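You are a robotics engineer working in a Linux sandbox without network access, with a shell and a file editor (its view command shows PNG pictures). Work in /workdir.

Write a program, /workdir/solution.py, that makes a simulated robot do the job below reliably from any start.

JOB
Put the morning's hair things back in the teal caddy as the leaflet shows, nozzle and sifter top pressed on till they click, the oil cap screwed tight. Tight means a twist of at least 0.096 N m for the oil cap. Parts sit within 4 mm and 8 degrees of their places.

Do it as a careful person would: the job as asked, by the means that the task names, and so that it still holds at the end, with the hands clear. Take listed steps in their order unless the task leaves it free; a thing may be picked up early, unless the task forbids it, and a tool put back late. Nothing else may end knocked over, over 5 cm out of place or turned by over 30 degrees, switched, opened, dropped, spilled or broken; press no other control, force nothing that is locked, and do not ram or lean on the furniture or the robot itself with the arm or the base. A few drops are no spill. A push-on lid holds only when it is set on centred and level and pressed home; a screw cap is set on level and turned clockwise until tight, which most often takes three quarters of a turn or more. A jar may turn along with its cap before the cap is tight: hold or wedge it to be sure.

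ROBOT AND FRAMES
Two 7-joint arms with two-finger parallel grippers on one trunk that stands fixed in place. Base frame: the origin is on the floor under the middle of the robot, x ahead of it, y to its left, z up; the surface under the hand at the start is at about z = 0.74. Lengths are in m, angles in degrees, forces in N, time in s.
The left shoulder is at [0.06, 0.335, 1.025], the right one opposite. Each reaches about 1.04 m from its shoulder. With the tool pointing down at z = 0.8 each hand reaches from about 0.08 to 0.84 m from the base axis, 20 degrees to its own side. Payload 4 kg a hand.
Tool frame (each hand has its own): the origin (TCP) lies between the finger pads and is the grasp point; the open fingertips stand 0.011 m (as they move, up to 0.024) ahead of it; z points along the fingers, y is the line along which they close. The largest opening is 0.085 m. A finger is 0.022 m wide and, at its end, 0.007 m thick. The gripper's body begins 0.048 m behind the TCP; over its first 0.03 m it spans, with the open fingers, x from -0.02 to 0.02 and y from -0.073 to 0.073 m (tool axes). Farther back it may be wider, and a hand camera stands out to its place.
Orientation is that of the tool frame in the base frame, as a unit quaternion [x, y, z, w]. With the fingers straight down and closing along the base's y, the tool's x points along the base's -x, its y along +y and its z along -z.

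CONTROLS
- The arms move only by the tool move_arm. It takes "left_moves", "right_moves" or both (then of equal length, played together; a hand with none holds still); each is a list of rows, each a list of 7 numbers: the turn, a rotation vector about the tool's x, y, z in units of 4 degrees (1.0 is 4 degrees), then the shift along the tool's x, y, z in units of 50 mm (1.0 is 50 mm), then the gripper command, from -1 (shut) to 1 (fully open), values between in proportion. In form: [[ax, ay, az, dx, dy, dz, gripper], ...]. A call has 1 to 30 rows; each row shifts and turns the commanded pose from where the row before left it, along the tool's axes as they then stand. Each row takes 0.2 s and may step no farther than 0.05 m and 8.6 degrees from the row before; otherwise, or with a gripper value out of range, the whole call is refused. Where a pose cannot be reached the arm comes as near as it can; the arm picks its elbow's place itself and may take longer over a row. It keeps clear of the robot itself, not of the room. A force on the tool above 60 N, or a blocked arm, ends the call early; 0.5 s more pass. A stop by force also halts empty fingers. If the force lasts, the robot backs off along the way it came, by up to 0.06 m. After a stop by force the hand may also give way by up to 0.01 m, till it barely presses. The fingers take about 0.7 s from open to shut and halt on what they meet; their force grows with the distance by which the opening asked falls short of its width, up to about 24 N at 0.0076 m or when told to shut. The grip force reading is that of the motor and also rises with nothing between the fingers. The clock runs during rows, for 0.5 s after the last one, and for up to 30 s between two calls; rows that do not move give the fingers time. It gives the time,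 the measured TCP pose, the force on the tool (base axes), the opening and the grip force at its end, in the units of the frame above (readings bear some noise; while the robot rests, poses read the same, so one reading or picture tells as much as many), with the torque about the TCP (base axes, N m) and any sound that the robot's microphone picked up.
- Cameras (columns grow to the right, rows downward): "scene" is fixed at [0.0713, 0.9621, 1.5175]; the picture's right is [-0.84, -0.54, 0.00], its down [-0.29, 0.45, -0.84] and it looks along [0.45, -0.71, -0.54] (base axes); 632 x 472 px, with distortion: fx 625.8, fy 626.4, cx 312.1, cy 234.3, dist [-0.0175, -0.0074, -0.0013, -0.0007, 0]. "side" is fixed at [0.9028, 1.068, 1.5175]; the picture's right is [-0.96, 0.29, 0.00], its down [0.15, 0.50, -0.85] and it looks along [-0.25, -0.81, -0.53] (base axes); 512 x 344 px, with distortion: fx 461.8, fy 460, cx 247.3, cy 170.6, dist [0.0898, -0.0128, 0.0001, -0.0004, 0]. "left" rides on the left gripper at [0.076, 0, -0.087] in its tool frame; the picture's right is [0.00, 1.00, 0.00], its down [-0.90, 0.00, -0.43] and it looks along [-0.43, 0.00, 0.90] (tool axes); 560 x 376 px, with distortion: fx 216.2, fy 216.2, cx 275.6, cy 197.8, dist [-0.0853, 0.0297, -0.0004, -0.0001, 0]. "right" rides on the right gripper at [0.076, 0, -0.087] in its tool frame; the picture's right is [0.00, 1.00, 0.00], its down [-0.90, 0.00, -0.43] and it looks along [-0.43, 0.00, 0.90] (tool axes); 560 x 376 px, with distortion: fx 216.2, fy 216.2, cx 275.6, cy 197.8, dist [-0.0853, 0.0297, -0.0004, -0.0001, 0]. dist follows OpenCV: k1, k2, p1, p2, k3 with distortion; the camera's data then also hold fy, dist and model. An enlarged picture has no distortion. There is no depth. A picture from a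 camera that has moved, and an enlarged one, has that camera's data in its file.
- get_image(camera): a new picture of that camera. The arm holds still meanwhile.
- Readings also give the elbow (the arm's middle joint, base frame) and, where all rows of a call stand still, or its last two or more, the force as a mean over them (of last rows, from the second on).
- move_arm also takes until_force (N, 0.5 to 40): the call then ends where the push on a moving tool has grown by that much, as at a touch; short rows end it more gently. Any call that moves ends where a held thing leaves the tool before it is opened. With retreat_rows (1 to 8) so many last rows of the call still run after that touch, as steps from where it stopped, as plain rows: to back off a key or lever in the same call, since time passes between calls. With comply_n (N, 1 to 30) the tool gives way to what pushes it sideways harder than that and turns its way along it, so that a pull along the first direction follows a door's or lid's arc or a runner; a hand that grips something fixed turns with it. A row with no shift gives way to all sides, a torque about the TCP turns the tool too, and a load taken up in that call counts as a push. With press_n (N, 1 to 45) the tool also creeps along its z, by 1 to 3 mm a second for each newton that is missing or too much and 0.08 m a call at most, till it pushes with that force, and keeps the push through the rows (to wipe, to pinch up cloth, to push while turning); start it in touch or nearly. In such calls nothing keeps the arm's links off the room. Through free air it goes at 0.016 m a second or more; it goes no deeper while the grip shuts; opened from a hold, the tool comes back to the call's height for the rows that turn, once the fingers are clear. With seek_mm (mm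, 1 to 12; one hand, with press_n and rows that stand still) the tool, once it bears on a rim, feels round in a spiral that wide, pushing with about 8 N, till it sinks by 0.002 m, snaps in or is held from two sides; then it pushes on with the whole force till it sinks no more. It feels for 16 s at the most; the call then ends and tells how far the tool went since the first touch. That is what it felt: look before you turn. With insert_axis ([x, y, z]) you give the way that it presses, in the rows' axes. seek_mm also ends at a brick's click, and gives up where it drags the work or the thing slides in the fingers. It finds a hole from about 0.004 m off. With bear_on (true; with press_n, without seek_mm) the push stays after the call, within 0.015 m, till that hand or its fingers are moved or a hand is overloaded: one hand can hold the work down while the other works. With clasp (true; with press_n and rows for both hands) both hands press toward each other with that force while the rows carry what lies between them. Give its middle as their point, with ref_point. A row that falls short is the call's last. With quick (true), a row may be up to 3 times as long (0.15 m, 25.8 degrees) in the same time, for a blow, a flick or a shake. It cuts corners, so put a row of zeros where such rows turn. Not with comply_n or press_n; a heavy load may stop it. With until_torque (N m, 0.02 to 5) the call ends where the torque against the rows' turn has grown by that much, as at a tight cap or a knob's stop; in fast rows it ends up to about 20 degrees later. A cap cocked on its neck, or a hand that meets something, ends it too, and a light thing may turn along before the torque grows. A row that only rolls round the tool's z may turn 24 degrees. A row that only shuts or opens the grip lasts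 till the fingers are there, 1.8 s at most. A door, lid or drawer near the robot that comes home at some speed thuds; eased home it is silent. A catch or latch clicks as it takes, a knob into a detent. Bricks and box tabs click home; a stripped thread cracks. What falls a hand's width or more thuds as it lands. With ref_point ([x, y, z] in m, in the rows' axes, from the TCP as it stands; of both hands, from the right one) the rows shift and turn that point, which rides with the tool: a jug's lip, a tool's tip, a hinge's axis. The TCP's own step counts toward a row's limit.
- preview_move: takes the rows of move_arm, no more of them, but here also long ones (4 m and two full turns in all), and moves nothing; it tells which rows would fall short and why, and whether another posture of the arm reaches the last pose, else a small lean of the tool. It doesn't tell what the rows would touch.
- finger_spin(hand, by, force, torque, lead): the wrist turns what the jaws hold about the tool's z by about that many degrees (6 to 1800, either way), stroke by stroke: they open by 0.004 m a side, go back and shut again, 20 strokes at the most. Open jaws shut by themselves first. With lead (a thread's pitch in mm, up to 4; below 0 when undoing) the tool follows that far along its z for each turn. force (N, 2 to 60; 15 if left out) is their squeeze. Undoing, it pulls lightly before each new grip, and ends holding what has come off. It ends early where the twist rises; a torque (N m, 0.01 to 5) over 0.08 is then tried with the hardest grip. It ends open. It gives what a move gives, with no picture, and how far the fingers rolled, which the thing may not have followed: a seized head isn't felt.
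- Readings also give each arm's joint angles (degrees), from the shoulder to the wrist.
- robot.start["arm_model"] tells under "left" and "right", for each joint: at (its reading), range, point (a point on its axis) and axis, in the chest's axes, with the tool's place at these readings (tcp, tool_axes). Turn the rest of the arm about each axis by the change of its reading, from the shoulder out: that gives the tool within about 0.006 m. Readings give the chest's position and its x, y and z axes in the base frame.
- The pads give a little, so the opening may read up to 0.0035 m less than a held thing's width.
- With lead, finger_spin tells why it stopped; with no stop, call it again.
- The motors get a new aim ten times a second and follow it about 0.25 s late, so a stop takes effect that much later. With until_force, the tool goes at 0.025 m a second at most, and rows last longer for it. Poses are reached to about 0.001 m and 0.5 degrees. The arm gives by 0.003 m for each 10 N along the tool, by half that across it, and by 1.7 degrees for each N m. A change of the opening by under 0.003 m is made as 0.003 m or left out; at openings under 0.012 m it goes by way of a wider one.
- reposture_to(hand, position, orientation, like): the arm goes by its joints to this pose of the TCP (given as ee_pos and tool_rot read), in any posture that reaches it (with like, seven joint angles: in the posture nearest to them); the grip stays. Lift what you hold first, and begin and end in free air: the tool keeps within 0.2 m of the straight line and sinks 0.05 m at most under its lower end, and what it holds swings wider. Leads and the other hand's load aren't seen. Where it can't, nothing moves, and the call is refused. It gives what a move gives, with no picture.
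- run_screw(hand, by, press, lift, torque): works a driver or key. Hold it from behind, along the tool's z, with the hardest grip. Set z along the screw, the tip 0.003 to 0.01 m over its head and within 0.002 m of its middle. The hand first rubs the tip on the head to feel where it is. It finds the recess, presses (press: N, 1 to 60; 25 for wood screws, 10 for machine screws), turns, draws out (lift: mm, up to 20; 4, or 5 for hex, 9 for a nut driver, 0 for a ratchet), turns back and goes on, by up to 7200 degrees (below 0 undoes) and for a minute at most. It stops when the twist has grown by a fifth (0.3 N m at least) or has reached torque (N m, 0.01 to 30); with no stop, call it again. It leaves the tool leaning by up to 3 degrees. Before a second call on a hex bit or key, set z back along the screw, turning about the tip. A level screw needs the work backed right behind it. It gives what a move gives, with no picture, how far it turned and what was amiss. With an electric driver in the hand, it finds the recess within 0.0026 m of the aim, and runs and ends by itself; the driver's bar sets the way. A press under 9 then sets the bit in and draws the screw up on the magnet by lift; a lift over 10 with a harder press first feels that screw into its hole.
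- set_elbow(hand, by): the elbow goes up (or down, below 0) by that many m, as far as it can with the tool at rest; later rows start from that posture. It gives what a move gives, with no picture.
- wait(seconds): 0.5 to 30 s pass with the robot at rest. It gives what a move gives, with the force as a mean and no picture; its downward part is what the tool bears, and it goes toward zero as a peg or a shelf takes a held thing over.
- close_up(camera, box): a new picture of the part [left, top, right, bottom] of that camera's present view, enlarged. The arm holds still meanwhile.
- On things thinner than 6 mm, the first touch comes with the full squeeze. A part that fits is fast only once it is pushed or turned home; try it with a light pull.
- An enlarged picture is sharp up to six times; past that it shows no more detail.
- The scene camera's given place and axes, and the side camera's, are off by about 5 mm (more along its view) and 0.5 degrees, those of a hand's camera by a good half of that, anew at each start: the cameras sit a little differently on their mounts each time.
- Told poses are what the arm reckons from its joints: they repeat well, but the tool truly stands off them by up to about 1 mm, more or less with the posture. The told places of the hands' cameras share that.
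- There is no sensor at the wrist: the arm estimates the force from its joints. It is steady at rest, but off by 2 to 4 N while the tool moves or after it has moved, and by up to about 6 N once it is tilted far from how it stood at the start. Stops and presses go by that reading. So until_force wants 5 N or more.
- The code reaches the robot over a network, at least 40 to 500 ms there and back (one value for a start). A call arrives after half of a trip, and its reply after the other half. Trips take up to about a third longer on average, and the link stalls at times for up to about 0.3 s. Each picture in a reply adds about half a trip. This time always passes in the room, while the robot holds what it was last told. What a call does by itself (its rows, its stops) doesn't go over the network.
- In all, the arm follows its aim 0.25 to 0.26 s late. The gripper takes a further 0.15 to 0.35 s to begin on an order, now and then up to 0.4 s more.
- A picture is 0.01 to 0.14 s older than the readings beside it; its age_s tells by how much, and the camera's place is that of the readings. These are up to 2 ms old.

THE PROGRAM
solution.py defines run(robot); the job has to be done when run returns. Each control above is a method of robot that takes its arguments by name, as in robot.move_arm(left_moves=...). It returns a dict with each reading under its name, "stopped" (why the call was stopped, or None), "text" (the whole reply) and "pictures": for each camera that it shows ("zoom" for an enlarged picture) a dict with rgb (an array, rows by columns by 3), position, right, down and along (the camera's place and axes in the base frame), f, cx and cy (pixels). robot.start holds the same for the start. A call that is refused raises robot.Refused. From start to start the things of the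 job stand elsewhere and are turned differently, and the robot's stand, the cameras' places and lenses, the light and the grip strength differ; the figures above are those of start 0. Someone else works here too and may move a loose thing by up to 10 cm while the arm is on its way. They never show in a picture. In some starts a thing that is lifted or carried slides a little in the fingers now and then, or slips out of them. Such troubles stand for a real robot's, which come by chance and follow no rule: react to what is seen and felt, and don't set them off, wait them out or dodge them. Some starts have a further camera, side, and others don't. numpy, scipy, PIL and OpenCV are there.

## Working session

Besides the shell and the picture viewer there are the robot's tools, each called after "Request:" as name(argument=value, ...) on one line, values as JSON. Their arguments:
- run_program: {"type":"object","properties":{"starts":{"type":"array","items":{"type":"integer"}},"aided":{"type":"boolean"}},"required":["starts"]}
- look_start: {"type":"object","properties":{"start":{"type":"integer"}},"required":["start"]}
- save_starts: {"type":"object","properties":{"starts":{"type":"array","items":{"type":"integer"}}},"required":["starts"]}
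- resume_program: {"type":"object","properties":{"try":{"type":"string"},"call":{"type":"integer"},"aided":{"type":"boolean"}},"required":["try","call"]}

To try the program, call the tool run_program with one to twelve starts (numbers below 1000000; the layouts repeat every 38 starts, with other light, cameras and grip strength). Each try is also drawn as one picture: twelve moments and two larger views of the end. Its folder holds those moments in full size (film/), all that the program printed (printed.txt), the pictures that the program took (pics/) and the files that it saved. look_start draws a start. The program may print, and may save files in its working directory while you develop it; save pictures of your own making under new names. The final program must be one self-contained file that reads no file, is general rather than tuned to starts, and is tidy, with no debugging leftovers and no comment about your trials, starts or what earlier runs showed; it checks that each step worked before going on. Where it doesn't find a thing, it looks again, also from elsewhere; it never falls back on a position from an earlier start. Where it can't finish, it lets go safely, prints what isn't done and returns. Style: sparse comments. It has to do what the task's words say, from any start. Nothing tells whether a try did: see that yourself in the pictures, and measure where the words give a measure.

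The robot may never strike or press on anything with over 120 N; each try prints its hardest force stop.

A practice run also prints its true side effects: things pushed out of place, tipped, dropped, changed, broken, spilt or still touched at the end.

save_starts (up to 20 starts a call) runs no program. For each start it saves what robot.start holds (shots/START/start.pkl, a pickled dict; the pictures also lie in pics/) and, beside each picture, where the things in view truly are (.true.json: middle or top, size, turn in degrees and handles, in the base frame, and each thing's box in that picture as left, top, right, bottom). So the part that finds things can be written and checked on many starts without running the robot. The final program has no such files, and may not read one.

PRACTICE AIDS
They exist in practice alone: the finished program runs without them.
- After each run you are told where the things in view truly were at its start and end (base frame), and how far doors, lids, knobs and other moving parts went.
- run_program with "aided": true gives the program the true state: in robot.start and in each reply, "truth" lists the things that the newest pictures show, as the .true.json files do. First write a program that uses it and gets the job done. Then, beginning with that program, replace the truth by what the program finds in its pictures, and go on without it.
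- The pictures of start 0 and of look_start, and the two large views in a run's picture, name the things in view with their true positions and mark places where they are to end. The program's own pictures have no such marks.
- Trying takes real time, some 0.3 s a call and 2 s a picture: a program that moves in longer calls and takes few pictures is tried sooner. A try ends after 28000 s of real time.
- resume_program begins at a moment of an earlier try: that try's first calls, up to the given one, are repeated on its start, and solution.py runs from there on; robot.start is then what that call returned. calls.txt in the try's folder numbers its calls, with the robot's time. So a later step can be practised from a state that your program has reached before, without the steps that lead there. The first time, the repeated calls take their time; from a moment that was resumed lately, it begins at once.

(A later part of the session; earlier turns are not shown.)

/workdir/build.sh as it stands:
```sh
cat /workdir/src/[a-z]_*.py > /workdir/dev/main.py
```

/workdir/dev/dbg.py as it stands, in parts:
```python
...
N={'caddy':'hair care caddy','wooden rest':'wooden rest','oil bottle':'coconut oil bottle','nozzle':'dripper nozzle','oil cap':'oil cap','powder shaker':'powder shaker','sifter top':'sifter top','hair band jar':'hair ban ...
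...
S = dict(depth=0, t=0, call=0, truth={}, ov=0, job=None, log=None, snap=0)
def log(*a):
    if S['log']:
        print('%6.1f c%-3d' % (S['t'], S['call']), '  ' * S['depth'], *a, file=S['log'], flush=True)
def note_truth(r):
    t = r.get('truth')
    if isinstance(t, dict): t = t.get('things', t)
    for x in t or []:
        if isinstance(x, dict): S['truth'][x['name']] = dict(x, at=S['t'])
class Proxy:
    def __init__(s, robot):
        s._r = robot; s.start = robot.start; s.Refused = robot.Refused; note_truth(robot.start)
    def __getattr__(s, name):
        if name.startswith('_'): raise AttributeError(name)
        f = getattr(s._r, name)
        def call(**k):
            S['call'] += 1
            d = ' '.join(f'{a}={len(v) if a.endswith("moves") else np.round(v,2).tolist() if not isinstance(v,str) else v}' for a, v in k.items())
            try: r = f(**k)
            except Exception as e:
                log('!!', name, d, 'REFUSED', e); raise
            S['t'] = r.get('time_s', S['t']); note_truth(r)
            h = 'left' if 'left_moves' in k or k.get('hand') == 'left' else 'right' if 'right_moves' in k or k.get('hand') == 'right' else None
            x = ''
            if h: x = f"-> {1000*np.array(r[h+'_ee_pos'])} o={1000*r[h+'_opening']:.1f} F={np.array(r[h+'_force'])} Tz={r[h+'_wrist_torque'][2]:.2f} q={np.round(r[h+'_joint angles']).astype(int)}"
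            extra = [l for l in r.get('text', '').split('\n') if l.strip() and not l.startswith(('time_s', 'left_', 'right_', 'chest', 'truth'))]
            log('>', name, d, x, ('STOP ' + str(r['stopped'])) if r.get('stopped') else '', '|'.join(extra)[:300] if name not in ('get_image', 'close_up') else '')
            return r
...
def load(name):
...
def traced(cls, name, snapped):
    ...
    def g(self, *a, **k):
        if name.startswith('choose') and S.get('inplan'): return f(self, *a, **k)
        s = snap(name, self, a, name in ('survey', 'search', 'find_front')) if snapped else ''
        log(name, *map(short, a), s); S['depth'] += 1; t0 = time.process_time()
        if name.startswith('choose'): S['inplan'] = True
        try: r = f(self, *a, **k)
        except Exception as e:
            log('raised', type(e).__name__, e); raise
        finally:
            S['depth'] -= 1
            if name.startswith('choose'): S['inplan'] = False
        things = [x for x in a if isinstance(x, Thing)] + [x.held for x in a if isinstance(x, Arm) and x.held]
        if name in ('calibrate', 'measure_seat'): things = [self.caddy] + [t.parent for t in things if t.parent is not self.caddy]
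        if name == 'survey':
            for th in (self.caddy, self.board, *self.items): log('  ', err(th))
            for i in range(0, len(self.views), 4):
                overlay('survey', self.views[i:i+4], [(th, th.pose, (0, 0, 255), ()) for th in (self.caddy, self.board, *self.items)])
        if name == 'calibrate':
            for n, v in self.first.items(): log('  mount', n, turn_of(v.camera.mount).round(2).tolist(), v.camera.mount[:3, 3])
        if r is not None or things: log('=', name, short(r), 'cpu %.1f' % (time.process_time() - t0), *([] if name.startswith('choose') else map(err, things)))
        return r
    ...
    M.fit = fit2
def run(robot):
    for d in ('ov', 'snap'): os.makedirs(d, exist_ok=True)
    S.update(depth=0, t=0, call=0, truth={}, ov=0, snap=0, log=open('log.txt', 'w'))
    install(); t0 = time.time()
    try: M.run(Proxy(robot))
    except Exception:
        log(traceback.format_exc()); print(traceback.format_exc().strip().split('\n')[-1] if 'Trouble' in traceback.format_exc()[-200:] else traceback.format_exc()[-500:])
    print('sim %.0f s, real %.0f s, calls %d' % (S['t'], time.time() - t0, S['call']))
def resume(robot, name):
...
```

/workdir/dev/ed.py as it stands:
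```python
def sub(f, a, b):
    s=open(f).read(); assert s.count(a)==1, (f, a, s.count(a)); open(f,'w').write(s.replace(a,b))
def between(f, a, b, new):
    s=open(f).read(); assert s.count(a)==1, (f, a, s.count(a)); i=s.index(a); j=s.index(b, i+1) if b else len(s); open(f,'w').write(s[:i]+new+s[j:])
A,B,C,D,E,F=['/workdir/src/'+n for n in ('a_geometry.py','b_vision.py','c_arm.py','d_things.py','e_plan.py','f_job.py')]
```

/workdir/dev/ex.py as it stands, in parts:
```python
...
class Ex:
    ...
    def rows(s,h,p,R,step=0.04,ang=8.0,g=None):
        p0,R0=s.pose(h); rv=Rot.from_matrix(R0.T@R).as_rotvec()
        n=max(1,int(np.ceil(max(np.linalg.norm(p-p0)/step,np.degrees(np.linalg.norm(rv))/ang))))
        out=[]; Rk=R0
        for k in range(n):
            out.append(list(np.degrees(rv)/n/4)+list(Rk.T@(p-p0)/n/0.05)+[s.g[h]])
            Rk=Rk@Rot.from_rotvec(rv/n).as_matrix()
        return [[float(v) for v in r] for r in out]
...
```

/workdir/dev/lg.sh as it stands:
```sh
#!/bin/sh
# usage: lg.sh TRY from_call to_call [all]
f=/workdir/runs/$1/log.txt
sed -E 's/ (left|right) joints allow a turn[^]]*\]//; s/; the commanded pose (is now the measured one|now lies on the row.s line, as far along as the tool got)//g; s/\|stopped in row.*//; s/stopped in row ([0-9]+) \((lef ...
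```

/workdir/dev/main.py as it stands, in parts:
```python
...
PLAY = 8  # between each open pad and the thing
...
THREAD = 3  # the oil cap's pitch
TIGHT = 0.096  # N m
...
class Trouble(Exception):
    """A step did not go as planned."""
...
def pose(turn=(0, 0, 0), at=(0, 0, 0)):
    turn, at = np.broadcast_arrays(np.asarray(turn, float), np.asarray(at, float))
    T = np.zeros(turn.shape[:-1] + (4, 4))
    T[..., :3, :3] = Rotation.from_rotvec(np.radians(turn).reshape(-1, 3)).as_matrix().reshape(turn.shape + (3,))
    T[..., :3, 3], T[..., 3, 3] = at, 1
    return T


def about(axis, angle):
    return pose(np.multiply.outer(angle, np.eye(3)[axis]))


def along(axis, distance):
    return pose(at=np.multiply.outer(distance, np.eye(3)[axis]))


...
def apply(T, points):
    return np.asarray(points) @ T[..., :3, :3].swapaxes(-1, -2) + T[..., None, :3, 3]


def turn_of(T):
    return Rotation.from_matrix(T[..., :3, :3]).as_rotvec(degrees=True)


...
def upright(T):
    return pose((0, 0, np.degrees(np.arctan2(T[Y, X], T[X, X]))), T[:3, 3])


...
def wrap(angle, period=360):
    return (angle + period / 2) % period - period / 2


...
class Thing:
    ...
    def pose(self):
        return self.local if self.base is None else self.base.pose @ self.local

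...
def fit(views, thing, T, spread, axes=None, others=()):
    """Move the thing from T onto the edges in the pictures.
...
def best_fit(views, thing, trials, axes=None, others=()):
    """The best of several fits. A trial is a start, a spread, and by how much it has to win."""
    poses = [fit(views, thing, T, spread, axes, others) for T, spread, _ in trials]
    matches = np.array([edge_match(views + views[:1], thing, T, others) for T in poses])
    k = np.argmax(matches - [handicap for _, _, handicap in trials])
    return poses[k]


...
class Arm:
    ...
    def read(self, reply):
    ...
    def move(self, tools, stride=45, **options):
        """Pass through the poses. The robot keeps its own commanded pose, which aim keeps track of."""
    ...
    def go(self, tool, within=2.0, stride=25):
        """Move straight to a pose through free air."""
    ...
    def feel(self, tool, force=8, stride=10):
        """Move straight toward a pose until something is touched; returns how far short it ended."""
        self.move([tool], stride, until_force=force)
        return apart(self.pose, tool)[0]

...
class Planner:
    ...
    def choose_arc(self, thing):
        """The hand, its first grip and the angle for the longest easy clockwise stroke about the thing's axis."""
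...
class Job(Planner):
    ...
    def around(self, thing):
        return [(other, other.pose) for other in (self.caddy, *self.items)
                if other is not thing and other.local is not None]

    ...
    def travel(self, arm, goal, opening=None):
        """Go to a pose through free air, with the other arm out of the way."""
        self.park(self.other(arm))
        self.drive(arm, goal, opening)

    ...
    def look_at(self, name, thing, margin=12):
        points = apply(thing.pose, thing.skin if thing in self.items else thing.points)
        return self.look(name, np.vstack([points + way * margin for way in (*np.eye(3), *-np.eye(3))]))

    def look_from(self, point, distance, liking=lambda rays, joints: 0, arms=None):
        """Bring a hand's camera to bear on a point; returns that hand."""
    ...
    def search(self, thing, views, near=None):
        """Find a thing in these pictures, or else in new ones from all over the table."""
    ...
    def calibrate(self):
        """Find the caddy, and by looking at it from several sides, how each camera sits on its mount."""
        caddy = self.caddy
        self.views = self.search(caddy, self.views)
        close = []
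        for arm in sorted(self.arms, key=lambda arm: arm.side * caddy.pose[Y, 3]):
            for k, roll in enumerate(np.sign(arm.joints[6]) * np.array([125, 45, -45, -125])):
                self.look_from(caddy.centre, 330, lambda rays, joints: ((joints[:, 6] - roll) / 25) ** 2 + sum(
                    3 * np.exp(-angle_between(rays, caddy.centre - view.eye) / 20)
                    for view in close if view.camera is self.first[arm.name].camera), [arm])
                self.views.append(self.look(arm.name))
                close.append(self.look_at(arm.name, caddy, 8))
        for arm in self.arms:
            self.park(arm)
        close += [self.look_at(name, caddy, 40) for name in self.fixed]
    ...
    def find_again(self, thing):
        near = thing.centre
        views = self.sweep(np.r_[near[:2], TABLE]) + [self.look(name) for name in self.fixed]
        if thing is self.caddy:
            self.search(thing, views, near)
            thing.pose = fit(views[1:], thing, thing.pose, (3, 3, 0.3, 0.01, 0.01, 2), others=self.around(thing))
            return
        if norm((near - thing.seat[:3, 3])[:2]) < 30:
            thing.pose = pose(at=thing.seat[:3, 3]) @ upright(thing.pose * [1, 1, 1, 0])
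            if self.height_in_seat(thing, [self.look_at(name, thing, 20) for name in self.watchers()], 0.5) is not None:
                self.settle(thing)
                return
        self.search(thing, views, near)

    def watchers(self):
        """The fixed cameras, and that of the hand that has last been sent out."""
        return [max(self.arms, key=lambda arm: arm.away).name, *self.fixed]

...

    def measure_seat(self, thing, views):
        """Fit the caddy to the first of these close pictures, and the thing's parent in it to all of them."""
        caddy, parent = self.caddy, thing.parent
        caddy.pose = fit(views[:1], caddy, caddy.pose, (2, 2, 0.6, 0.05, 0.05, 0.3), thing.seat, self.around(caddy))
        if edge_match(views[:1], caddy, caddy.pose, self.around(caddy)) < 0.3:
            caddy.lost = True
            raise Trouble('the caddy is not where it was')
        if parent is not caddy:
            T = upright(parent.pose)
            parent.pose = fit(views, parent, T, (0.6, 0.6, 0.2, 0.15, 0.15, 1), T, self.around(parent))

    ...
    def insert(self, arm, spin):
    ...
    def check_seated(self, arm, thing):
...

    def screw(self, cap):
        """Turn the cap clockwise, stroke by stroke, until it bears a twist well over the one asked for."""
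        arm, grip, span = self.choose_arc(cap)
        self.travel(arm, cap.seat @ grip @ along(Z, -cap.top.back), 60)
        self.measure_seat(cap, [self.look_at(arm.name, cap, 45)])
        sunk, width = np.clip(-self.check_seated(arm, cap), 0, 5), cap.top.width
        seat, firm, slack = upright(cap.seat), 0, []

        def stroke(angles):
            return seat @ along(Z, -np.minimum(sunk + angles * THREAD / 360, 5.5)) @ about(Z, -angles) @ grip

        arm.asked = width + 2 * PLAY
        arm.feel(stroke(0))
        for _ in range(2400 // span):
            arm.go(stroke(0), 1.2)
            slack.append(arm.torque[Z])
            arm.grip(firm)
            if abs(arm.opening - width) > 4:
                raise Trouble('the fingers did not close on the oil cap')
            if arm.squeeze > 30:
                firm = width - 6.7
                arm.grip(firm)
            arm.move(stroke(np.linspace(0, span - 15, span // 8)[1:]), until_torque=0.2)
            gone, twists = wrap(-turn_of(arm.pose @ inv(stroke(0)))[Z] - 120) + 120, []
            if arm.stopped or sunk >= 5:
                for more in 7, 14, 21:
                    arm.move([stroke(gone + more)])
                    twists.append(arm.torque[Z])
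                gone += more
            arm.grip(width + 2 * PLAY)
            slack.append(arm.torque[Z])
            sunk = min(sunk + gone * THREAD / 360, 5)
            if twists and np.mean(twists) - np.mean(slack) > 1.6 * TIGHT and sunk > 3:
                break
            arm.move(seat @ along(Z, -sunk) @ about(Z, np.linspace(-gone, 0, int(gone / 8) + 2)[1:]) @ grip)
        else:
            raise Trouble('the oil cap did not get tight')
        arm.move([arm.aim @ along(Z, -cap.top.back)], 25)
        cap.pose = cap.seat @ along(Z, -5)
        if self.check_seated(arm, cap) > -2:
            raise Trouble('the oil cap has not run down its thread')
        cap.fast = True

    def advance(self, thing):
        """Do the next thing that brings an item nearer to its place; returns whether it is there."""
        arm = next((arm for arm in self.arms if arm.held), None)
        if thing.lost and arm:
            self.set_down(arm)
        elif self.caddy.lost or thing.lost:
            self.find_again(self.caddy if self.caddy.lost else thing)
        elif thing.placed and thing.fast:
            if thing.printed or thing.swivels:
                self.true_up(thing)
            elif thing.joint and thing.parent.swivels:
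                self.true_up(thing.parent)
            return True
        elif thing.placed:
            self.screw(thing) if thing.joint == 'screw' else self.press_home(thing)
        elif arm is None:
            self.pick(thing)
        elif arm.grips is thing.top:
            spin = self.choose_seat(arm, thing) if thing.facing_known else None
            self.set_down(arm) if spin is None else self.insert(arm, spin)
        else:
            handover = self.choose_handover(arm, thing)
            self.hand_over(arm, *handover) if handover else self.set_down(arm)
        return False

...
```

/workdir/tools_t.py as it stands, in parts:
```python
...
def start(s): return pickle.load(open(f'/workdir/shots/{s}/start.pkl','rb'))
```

```bash
cd /workdir && cat > dev/twists.py <<'E'
import sys,re,glob
for d in sorted(sum((glob.glob('runs/'+p+'*') for p in sys.argv[1:]),[])):
    try: L=open(d+'/log.txt').read().split('\n')
    except: continue
    out=[];on=False
    for l in L:
        if re.search(r'c\d+\s+screw oil cap',l): on=True; out.append('|S')
        if on and ('= screw' in l or 'raised' in l): on=False; out.append('X' if 'raised' in l else '')
        if on and '> move_arm' in l:
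            m=re.search(r'_moves=(\d+)(.*)-> \[(.*?)\] o=([\d.]+) F=\[(.*?)\] Tz=([-\d.]+)',l)
            n,opt,p,o,F,tz=m.groups(); o=float(o)
            if 'until_torque' in opt:
                r=re.search(r'stopped in row (\d+)',l)
                out.append(' [%s%s %s]'%(n,'@'+r.group(1) if r else '',tz)); after=True
            elif o<33 and n=='1': out.append(tz)
            elif n=='1': out.append('(%s)'%tz)
    s=' '.join(out).replace('0.','.')
    print(d[5:], s[-260:])
E
python dev/twists.py 022 020
```

```text
020_start0 |S (.04) .00  [23 -.04] (-.05) -.04  [23 .09] (.03) (-.08) .07  [23 -.07] (.00) .05  [23 .08] (-.01) -.08  [23@3 -.15] .26 .43 .06 (-.17) 
020_start11 |S .06 .05  [23 -.05] (-.08) -.05  [23 .07] (.05) .03  [23 -.18] (-.11) -.14  [23@20 -.06] -.07 -.14 -.06 (-.16) -.03  [23@4 -.10] .37 .30 .22 (.10) 
020_start19 (-.16) .05  [12 .05] (.11) (.04) .03  [12@11 .14] .00 -.02 -.03 (.00) -.01  [12@7 .16] -.08 -.06 .07 (.05) .08  [12 .03] (.03) .07  [12 .04] (.01) (-.04) -.06  [12@4 .03] .05 .02 .01 (.00) -.05  [12@4 .06] .07 .03 .17 (.17) .11  [12@6 -.08] .26 .35 .44 (-.11) 
020_start20 |S (.06) .17  [23 .18] (.07) (.01) .01  [23@12 .21] .28 .16 .08 (.08) .20  [23 .14] (.04) .08  [23@6 .15] .13 .21 .10 (.02) .08  [23@21 .22] .09 .21 .16 (.05) .03  [23@3 .01] .34 .41 .45 (.16) 
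020_start28 |S -.03 -.03  [23 -.14] (-.13) -.30  [23@2 -.06] .01 -.15 -.06 (-.13) -.03  [23 -.09] (-.12) (-.25) -.25  [23@3 -.16] -.23 -.21 -.29 (-.18) -.05  [23 -.14] (-.16) -.22  [23@17 -.22] -.07 .17 -.07 (-.08) 
020_start3  -.06] -.05 -.14 -.05 (-.17) -.13  [23@4 .03] -.03 -.04 -.12 (-.14) -.01  [23 .09] (.06) -.02  [23 .08] (.00) -.18  [23@3 -.04] .14 -.01 .07 (-.11) -.03  [23@6 .00] -.16 -.24 -.08 (-.17) -.11  [23@11 -.08] -.14 .03 .07 (.06) .02  [23@13 .08] .22 .08 .09 (.06) 
020_start30 |S (-.06) -.05  [23 .05] (.04) (-.01) .00  [23 .09] (.10) .02  [23 -.05] (.04) -.08  [23@4 -.06] .02 .05 .05 (.07) -.01  [23@17 -.03] .17 .19 .25 (-.02) 
020_start5 |S -.09 -.10  [23 -.05] (-.02) .03 .02  [23 -.02] (.06) -.09 -.08  [23 -.09] (-.07) -.11 -.10  [23@23 -.03] .12 .49 .24 (.04) 
022_start39 |S .17  [23 -.04] (-.06) .00  [23 .14] (.10) .03  [23 -.07] (-.10) (.10) (.07) .07  [23 .10] (.11) (-.12) .07  [23@3 .12] .24 .36 .13 (.06) 
022_start44 |S .20 .19  [23 .16] (.24) .13  [23 .15] (.17) .12  [23 .17] (.23) .05  [23@4 .10] .07 .16 .16 (.17) (.13) .26  [23@21 .31] .63 .49 .52 (.13) X |S .24 .24  [23@2 .14] .87 .68 .60 (.23) 
022_start45 |S .21  [23 .15] (.07) -.01  [23 .01] (.00) (-.02) (.00) -.01  [23@6 .14] .13 .08 .06 (.06) -.03  [23 .11] (.15) .12  [23@17 -.04] .25 .23 .21 (.13) 
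022_start46 |S (-.07) -.03 -.02  [23 -.02] (-.03) -.12  [23@6 .01] -.02 -.10 -.10 (.00) -.02  [23 -.09] (.08) .00  [23 .07] (-.01) -.08  [23@15 -.08] -.08 .07 .40 (-.01) 
022_start47 |S (-.21) -.14  [23@4 -.07] -.04 -.02 -.04 (-.07) -.06  [23 .00] (-.14) .06  [23 -.08] (.10) -.26  [23@3 .05] -.02 -.02 .00 (-.12) -.08  [23 -.07] (-.30) .01  [23@14 .00] .05 .29 .14 (-.10) 
022_start48 |S .12  [23 .03] (-.03) .02  [23@5 .12] -.02 .01 -.07 (-.10) -.03  [23@13 .05] -.05 .02 .00 (.01) -.17  [23@4 .17] .10 .02 .14 (.08) .12  [23 .07] (.07) -.04  [23@21 .04] .55 .20 .21 (.08) 
022_start50 |S .37 .36  [23 .29] (-.03) .07  [23@8 .22] .20 .20 .23 (.11) .12  [23 .07] (.18) .16  [23 .17] (.29) (.03) .05  [23@4 .28] .00 .17 .08 (.09) .25  [23@10 .30] .53 .25 .31 (-.07) 
022_start55 |S -.01 -.01  [23 .05] (-.07) -.15  [23@3 .06] .24 -.04 -.02 (-.09) .06  [23 .10] (.00) .03  [23 -.01] (-.06) (-.09) .01  [23@20 -.06] .45 .31 .34 (.08) 
022_start56 |S .16 .16  [23 .08] (.02) -.15  [23@3 .21] .05 -.02 .23 (.05) .08 .08  [23 .02] (-.01) .09 .10  [23 .13] (-.08) (.18) .18 .18  [23@21 -.06] .27 .21 .12 (.05) 
022_start59 |S .19 .20  [23 .10] (.17) -.11  [23@4 .06] .14 .05 .04 (.02) .22  [23 -.05] (-.05) -.01  [23 -.12] (-.03) (.08) .05  [23@20 -.15] .35 .24 .04 (-.20) 
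022_start60 |S .22  [23 .20] (.10) (-.07) -.16  [23@3 .11] .07 .10 .09 (.16) -.03  [23 -.01] (.01) .04 .03  [23 .19] (.20) .01  [23@18 .06] .28 .21 .39 (.19) 
022_start61 |S .00 .00  [23 .01] (-.07) (-.02) -.03 -.03  [23 -.12] (-.08) (-.06) (-.04) -.07 -.07  [23 -.06] (.00) (-.12) -.09 -.09  [23@23 -.12] .24 .12 .15 (-.16) 
```

```bash
cd /workdir && cat > dev/capturn.py <<'E'
import sys,re,glob,pickle
sys.path.insert(0,'dev')
import dbg, numpy as np
for d in sorted(sum((glob.glob('runs/'+p+'*') for p in sys.argv[1:]),[])):
    try: L=open(d+'/log.txt').read().split('\n')
    except: continue
    snaps=[];on=False;gone=[];done=False;sq=None
    for l in L:
        if re.search(r'c\d+\s+screw oil cap',l): on=True
        if '= screw' in l: done=True
        m=re.search(r'(snap/\S+)',l)
        if on and m:
            snaps.append(m.group(1))
            if done and 'read_print' in l: break
    out=[]
    for s in (snaps[2],snaps[-1]):
        t=pickle.load(open(d+'/'+s,'rb'))[2]
        out.append((t['oil cap']['yaw']-t['coconut oil bottle']['yaw'],t['oil cap']['centre'][2],t['hair care caddy']['yaw']))
    print(d[5:], 'turn %.0f'%((out[0][0]-out[1][0]+180)%360-180), 'z',out[0][1],out[1][1],'caddy',out[1][2]-out[0][2])
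E
python dev/capturn.py 019 020 022
```

```text
019_start11 turn -1 z 0.873 0.867 caddy 0.0
019_start13 turn 0 z 0.873 0.867 caddy 0.0
019_start2 turn 0 z 0.873 0.867 caddy -1.0
019_start20 turn -1 z 0.873 0.867 caddy 0.0
019_start24 turn -1 z 0.873 0.867 caddy 0.0
019_start25 turn -1 z 0.873 0.867 caddy 0.0
019_start4 turn 0 z 0.873 0.867 caddy 0.0
019_start5 turn 1 z 0.873 0.867 caddy -3.0
020_start0 turn 0 z 0.873 0.867 caddy 0.0
020_start11 turn 0 z 0.873 0.867 caddy -1.0
020_start19 turn 1 z 0.873 0.867 caddy 0.0
020_start20 turn -1 z 0.873 0.867 caddy 0.0
020_start28 turn 0 z 0.873 0.867 caddy 0.0
020_start3 turn 0 z 0.873 0.867 caddy 0.0
020_start30 turn 0 z 0.873 0.867 caddy 0.0
020_start5 turn 1 z 0.873 0.867 caddy -1.0
022_start39 turn -1 z 0.873 0.867 caddy 0.0
022_start44 turn 1 z 0.873 0.867 caddy -1.0
022_start45 turn -1 z 0.873 0.867 caddy 0.0
022_start46 turn 0 z 0.873 0.867 caddy 0.0
022_start47 turn 0 z 0.873 0.867 caddy 0.0
022_start48 turn -1 z 0.873 0.867 caddy 0.0
022_start50 turn 0 z 0.873 0.867 caddy 0.0
022_start55 turn 0 z 0.873 0.867 caddy 0.0
022_start56 turn -1 z 0.873 0.867 caddy 0.0
022_start59 turn 0 z 0.873 0.867 caddy -1.0
022_start60 turn 0 z 0.873 0.867 caddy 0.0
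022_start61 turn 0 z 0.873 0.867 caddy 0.0
```

```bash
cd /workdir && grep -l "mount side" runs/02[02]*/log.txt | wc -l; ls -d runs/02[02]* | wc -l; grep -ho "heard: [a-z, ]*" runs/0[12]*/log.txt | sort | uniq -c; sh dev/lg.sh 022_start44 183 184 all | grep "caddy"; grep -h "measure_seat None" runs/022_start44/log.txt | sed -E 's/.*(c[0-9]+) .*err (\[.*\]) yaw_err ([-0-9.]+).*/\1 \2 \3/' | cut -c1-60 | tr '\n' ';'; grep -h "left the tool" runs/0[12]*/log.txt | cut -c1-140 | head -30
```

```text
20
20
     69 heard: snap
      4 heard: thud
c183 fit caddy moved [-1.3 3. 0.3] [-0. -0. 0.] match [0.7] 086_caddy
c183 = measure_seat None [caddy at [660. 42.3 775.2] err [-1. 0.3 1.2] yaw_err 1.5 tilt 0.0/0] [oil bottle at [573.8 27.8 808.7] err [-0.2 -3.2 0.7] yaw_err 0.8 tilt 0.1/0 age 0]
c64 [ 0.6 -0.9  1.5] -0.4;c68 [ 0.7 -0.9  1.6] -0.4;c96 [-0.3 -0.1  0. ] 0.4;c100 [-0.2 -0.7 -0.2] 0.8;c128 [ 0.7 -0.1 -0.3] 1.8;c132 [ 0.8 -0.4 -0.4] 2.0;c148 [0.6 0.5 0.5] 0.4;c183 [-0.2 -3.2  0.7] 0.8;c225 [ 0.7 -1.5  1.3] 1.1;c229 [-0.2 -0.5  1.5] -0.2;c257 [ 0.7 -0.7  0.7] -0.2;c261 [ 0.6 -0.5  0.4] -0.0;c292 [ 0.5 -0.6  2. ] -0.4;c296 [ 0.6 -0.7  2. ] -0.5;c342 [ 0.4 -0.7  1.3] -0.3;c346 [ 0.3 -0.8  0.9] -0.3;c395 [ 0.4 -0.4  1.1] -0.5;c399 [ 0.5 -0.1  1.1] -0.5; 408.8 c271          > move_arm left_moves=3 -> [502.6 443.9 798.5] o=0.0 F=[-0.3  0.2  1.5] Tz=-0.06 q=[ -3  38  17 105 -17  38  40] STOP s
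 443.4 c276            > move_arm right_moves=26 -> [ 701.3 -164.7 1007. ] o=0.7 F=[1.4 2.7 0.4] Tz=-0.12 q=[ 14  58  -1  20   1 103  70] ST
 609.2 c374            > move_arm left_moves=30 -> [394.8  58.7 890.7] o=0.0 F=[ 0.9 -0.5  1.7] Tz=-0.26 q=[ 12  44  13 111 -66  77 -84] STO
 166.8 c86           > move_arm left_moves=3 -> [572.7 242.9 803. ] o=0.0 F=[-1.  -0.8 -1.7] Tz=-0.23 q=[ 21  42  12  95  -2  39 -56] STOP s
 775.0 c407            > move_arm right_moves=30 -> [ 466.2  -37.4 1064.5] o=0.0 F=[-0.3  0.2  0.4] Tz=0.07 q=[  11   22   -5   87  -37   72
```

```bash
cd /workdir && ls shots/*/pics/*side.png | wc -l; ls runs/021*/pics/*side* | cut -d/ -f2 | uniq -c; grep -c "mount side" runs/022*/log.txt | tr '\n' ' '; ls shots/0/pics; grep -h "left the tool" runs/019*/log.txt runs/017*/log.txt | cut -c130-260 | head -30
```

```text
38
      2 021_start1001
      2 021_start1002
      2 021_start1003
      6 021_start1004
runs/022_start39/log.txt:1 runs/022_start44/log.txt:1 runs/022_start45/log.txt:1 runs/022_start46/log.txt:1 runs/022_start47/log.txt:1 runs/022_start48/log.txt:1 runs/022_start50/log.txt:1 runs/022_start55/log.txt:1 runs/022_start56/log.txt:1 runs/022_start59/log.txt:1 runs/022_start60/log.txt:1 runs/022_start61/log.txt:1 000_left.json
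000_left.png
000_left.true.json
000_right.json
000_right.png
000_right.true.json
000_scene.json
000_scene.png
000_scene.true.json
000_side.json
000_side.png
000_side.true.json
103  70] STOP stopped in row 15 (right hand): the held thing left the tool; the commanded pose is now the measured one right joints
77 -84] STOP stopped in row 30 (left hand): the held thing left the tool; the commanded pose is now the measured one left joints al
```

```bash
cd /workdir && PYTHONPATH=dev:$PYTHONPATH python - <<'E'
from ed import *
between(F,"    def screw(self, cap):","    def advance(self, thing):",'''    def screw(self, cap):
        """Turn the cap clockwise, stroke by stroke, until it bears a twist well over the one asked for."""
        arm, grip, span = self.choose_arc(cap)
        self.travel(arm, cap.seat @ grip @ along(Z, -cap.top.back), 60)
        self.measure_seat(cap, [self.look_at(arm.name, cap, 45)])
        sunk, width = np.clip(-self.check_seated(arm, cap), 0, 5), cap.top.width
        seat, firm, slack = upright(cap.seat), 0, []

        def stroke(angles):
            return seat @ along(Z, -np.minimum(sunk + angles * THREAD / 360, 5.5)) @ about(Z, -angles) @ grip

        arm.asked = width + 2 * PLAY
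        arm.feel(stroke(0))
        for _ in range(2400 // span):
            arm.go(stroke(0), 1.2)
            slack.append(arm.torque[Z])
            arm.grip(firm)
            if abs(arm.opening - width) > 4:
                raise Trouble('the fingers did not close on the oil cap')
            if arm.squeeze > 30:
                firm = width - 6.7
                arm.grip(firm)
            arm.move(stroke(np.linspace(0, span - 25, span // 8)[1:]), until_torque=0.2)
            gone, twists = wrap(-turn_of(arm.pose @ inv(stroke(0)))[Z] - 120) + 120, []
            # The torque reading is coarse, so it takes the mean of several small twists to tell.
            tight = bool(arm.stopped) or sunk >= 5
            while tight and len(twists) < 6:
                gone += 7
                arm.move([stroke(gone)])
                twists.append(arm.torque[Z] - np.mean(slack))
                tight = len(twists) < 3 or np.mean(twists) > 1.5 * TIGHT
            arm.grip(width + 2 * PLAY)
            slack.append(arm.torque[Z])
            sunk = min(sunk + gone * THREAD / 360, 5)
            if tight and sunk > 3:
                break
            arm.move(seat @ along(Z, -sunk) @ about(Z, np.linspace(-gone, 0, int(gone / 8) + 2)[1:]) @ grip)
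        else:
            raise Trouble('the oil cap did not get tight')
        arm.move([arm.aim @ along(Z, -cap.top.back)], 25)
        cap.pose = cap.seat @ along(Z, -5)
        self.measure_caddy()
        if self.check_seated(arm, cap) > -2:
            raise Trouble('the oil cap has not run down its thread')
        cap.fast = True

''')
sub(F,'''    def measure_seat(self, thing, views):''','''    def measure_caddy(self):
        """Follow the caddy if it has been pushed a little; returns the pictures."""
        caddy = self.caddy
        views = [self.look_at(name, caddy, 110) for name in self.watchers()]
        trials = [(caddy.pose, (s, s, 0.3, 0.01, 0.01, s / 2), handicap) for s, handicap in ((2, 0), (7, 0.03))]
        caddy.pose = best_fit(views, caddy, trials, others=self.around(caddy))
        return views

    def measure_seat(self, thing, views):''')
sub(F,'''        caddy = self.caddy
        self.look_from(caddy.centre + [0, 0, 50], 330)
        views = [self.look_at(name, caddy, 110) for name in self.watchers()]
        caddy.pose = fit(views, caddy, caddy.pose, (2, 2, 0.3, 0.01, 0.01, 1), others=self.around(caddy))
''','''        self.look_from(self.caddy.centre + [0, 0, 50], 330)
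        views = self.measure_caddy()
''')
sub(F,'''            self.search(thing, views, near)
            thing.pose = fit(views[1:], thing, thing.pose, (3, 3, 0.3, 0.01, 0.01, 2), others=self.around(thing))
            return
''','''            self.search(thing, views, near)
            self.measure_caddy()
            return
''')
G='/workdir/dev/dbg.py'
sub(G,'''        s._r = robot; s.start = robot.start; s.Refused = robot.Refused; note_truth(robot.start)
''','''        s._r = robot; s.start = robot.start; s.Refused = robot.Refused; note_truth(robot.start)
        import json, zlib
        cfg = json.load(open('/workdir/dev/hooks.json')); rng = np.random.default_rng(zlib.crc32(repr(s.start['left_ee_pos']).encode()) + cfg.get('seed', 0))
        if rng.random() < cfg.get('no_side', 0):
            s.start = dict(s.start, pictures={k: v for k, v in s.start['pictures'].items() if k != 'side'}); print('[no side]')
        s.drops = {n: int(rng.integers(*(r if len(r) == 2 else r[1:]))) for n, r in cfg.get('drops', {}).items() if len(r) == 2 or rng.random() < r[0]}
''')
sub(G,'''            try: r = f(**k)
''','''            held = [a for a in S['job'].arms if a.held and a.name + '_moves' in k] if S['job'] else []
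            if held and len(k) == 1 and held[0].held.name in s.drops:
                key, name_ = next(iter(k)), held[0].held.name; rows = k[key]
                if len(rows) > 1 and s.drops[name_] < len(rows):
                    n = s.drops.pop(name_); z = [0.] * 6
                    k = {key: rows[:n] + [z + [min(1, (held[0].width + 9) / 42.5 - 1)]] * 3}; r = f(**k); k = {key: [z + [-1]]}
                    log('DROP', name_); print('[drop %s at %s]' % (name_, np.round(1000 * np.array(r[key[:-6] + '_ee_pos']))))
                elif len(rows) > 1: s.drops[name_] -= len(rows)
            try: r = f(**k)
''')
sub(G,'''        if name.startswith('choose') and S.get('inplan')''','''        S['job'] = self
        if name.startswith('choose') and S.get('inplan')''')
sub(G,'''    print('sim %.0f s,''','''    try: report()
    except Exception as e: pass
    print('sim %.0f s,''')
sub(G,'''def run(robot):''','''PLACES = {'oil bottle': (-82, -30, 808, 180), 'oil cap': (-82, -30, 867, 0), 'powder shaker': (82, -30, 812, 360), 'sifter top': (82, -30, 869.5, 0), 'hair band jar': (0, -34, 783, 0), 'hairbrush': (-45, 37.4, 839, 360), 'comb': (54, 42, 841, 360)}
def report():
    c = S['truth']['hair care caddy']; T = pose((0, 0, c['yaw']), [1000 * c['centre'][0], 1000 * c['centre'][1], 0]); out = []
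    for n, (x, y, z, per) in PLACES.items():
        t = S['truth'][N[n]]; d = apply(inv(T), [1000 * np.array(t['centre'])])[0] - [x, y, z]
        out.append('%s %.1f' % (n.split()[-1], norm(d)) + ('/%.0f' % wrap(t['yaw'] - c['yaw'], per) if per else '') + ('/t%d' % t['tilt'] if t['tilt'] > 1 else ''))
    print('ERR', ', '.join(out))
def run(robot):''')
E
sh build.sh; cat > dev/hooks.json <<'E'
{"seed": 0, "no_side": 0.5, "drops": {"oil bottle": [0.5, 3, 16], "nozzle": [0.4, 3, 18], "oil cap": [0.4, 3, 18], "powder shaker": [0.4, 3, 18], "sifter top": [0.4, 3, 18], "hair band jar": [0.4, 3, 18], "hairbrush": [0.3, 3, 50], "comb": [0.3, 3, 50]}}
E
grep -h "_moves=.*o=\(40.0\|11.9\|6.1\)" runs/022_start61/log.txt | sed -E 's/.*(c[0-9]+).*_moves=([0-9]+).*o=([0-9.]+).*/\1:\2:\3/' | tr '\n' ' '
```

```text
c52:1:40.0 c53:3:40.0 c57:17:40.0 c61:1:40.0 c65:1:40.0 c66:1:40.0 c67:1:40.0 c68:6:40.0 
```

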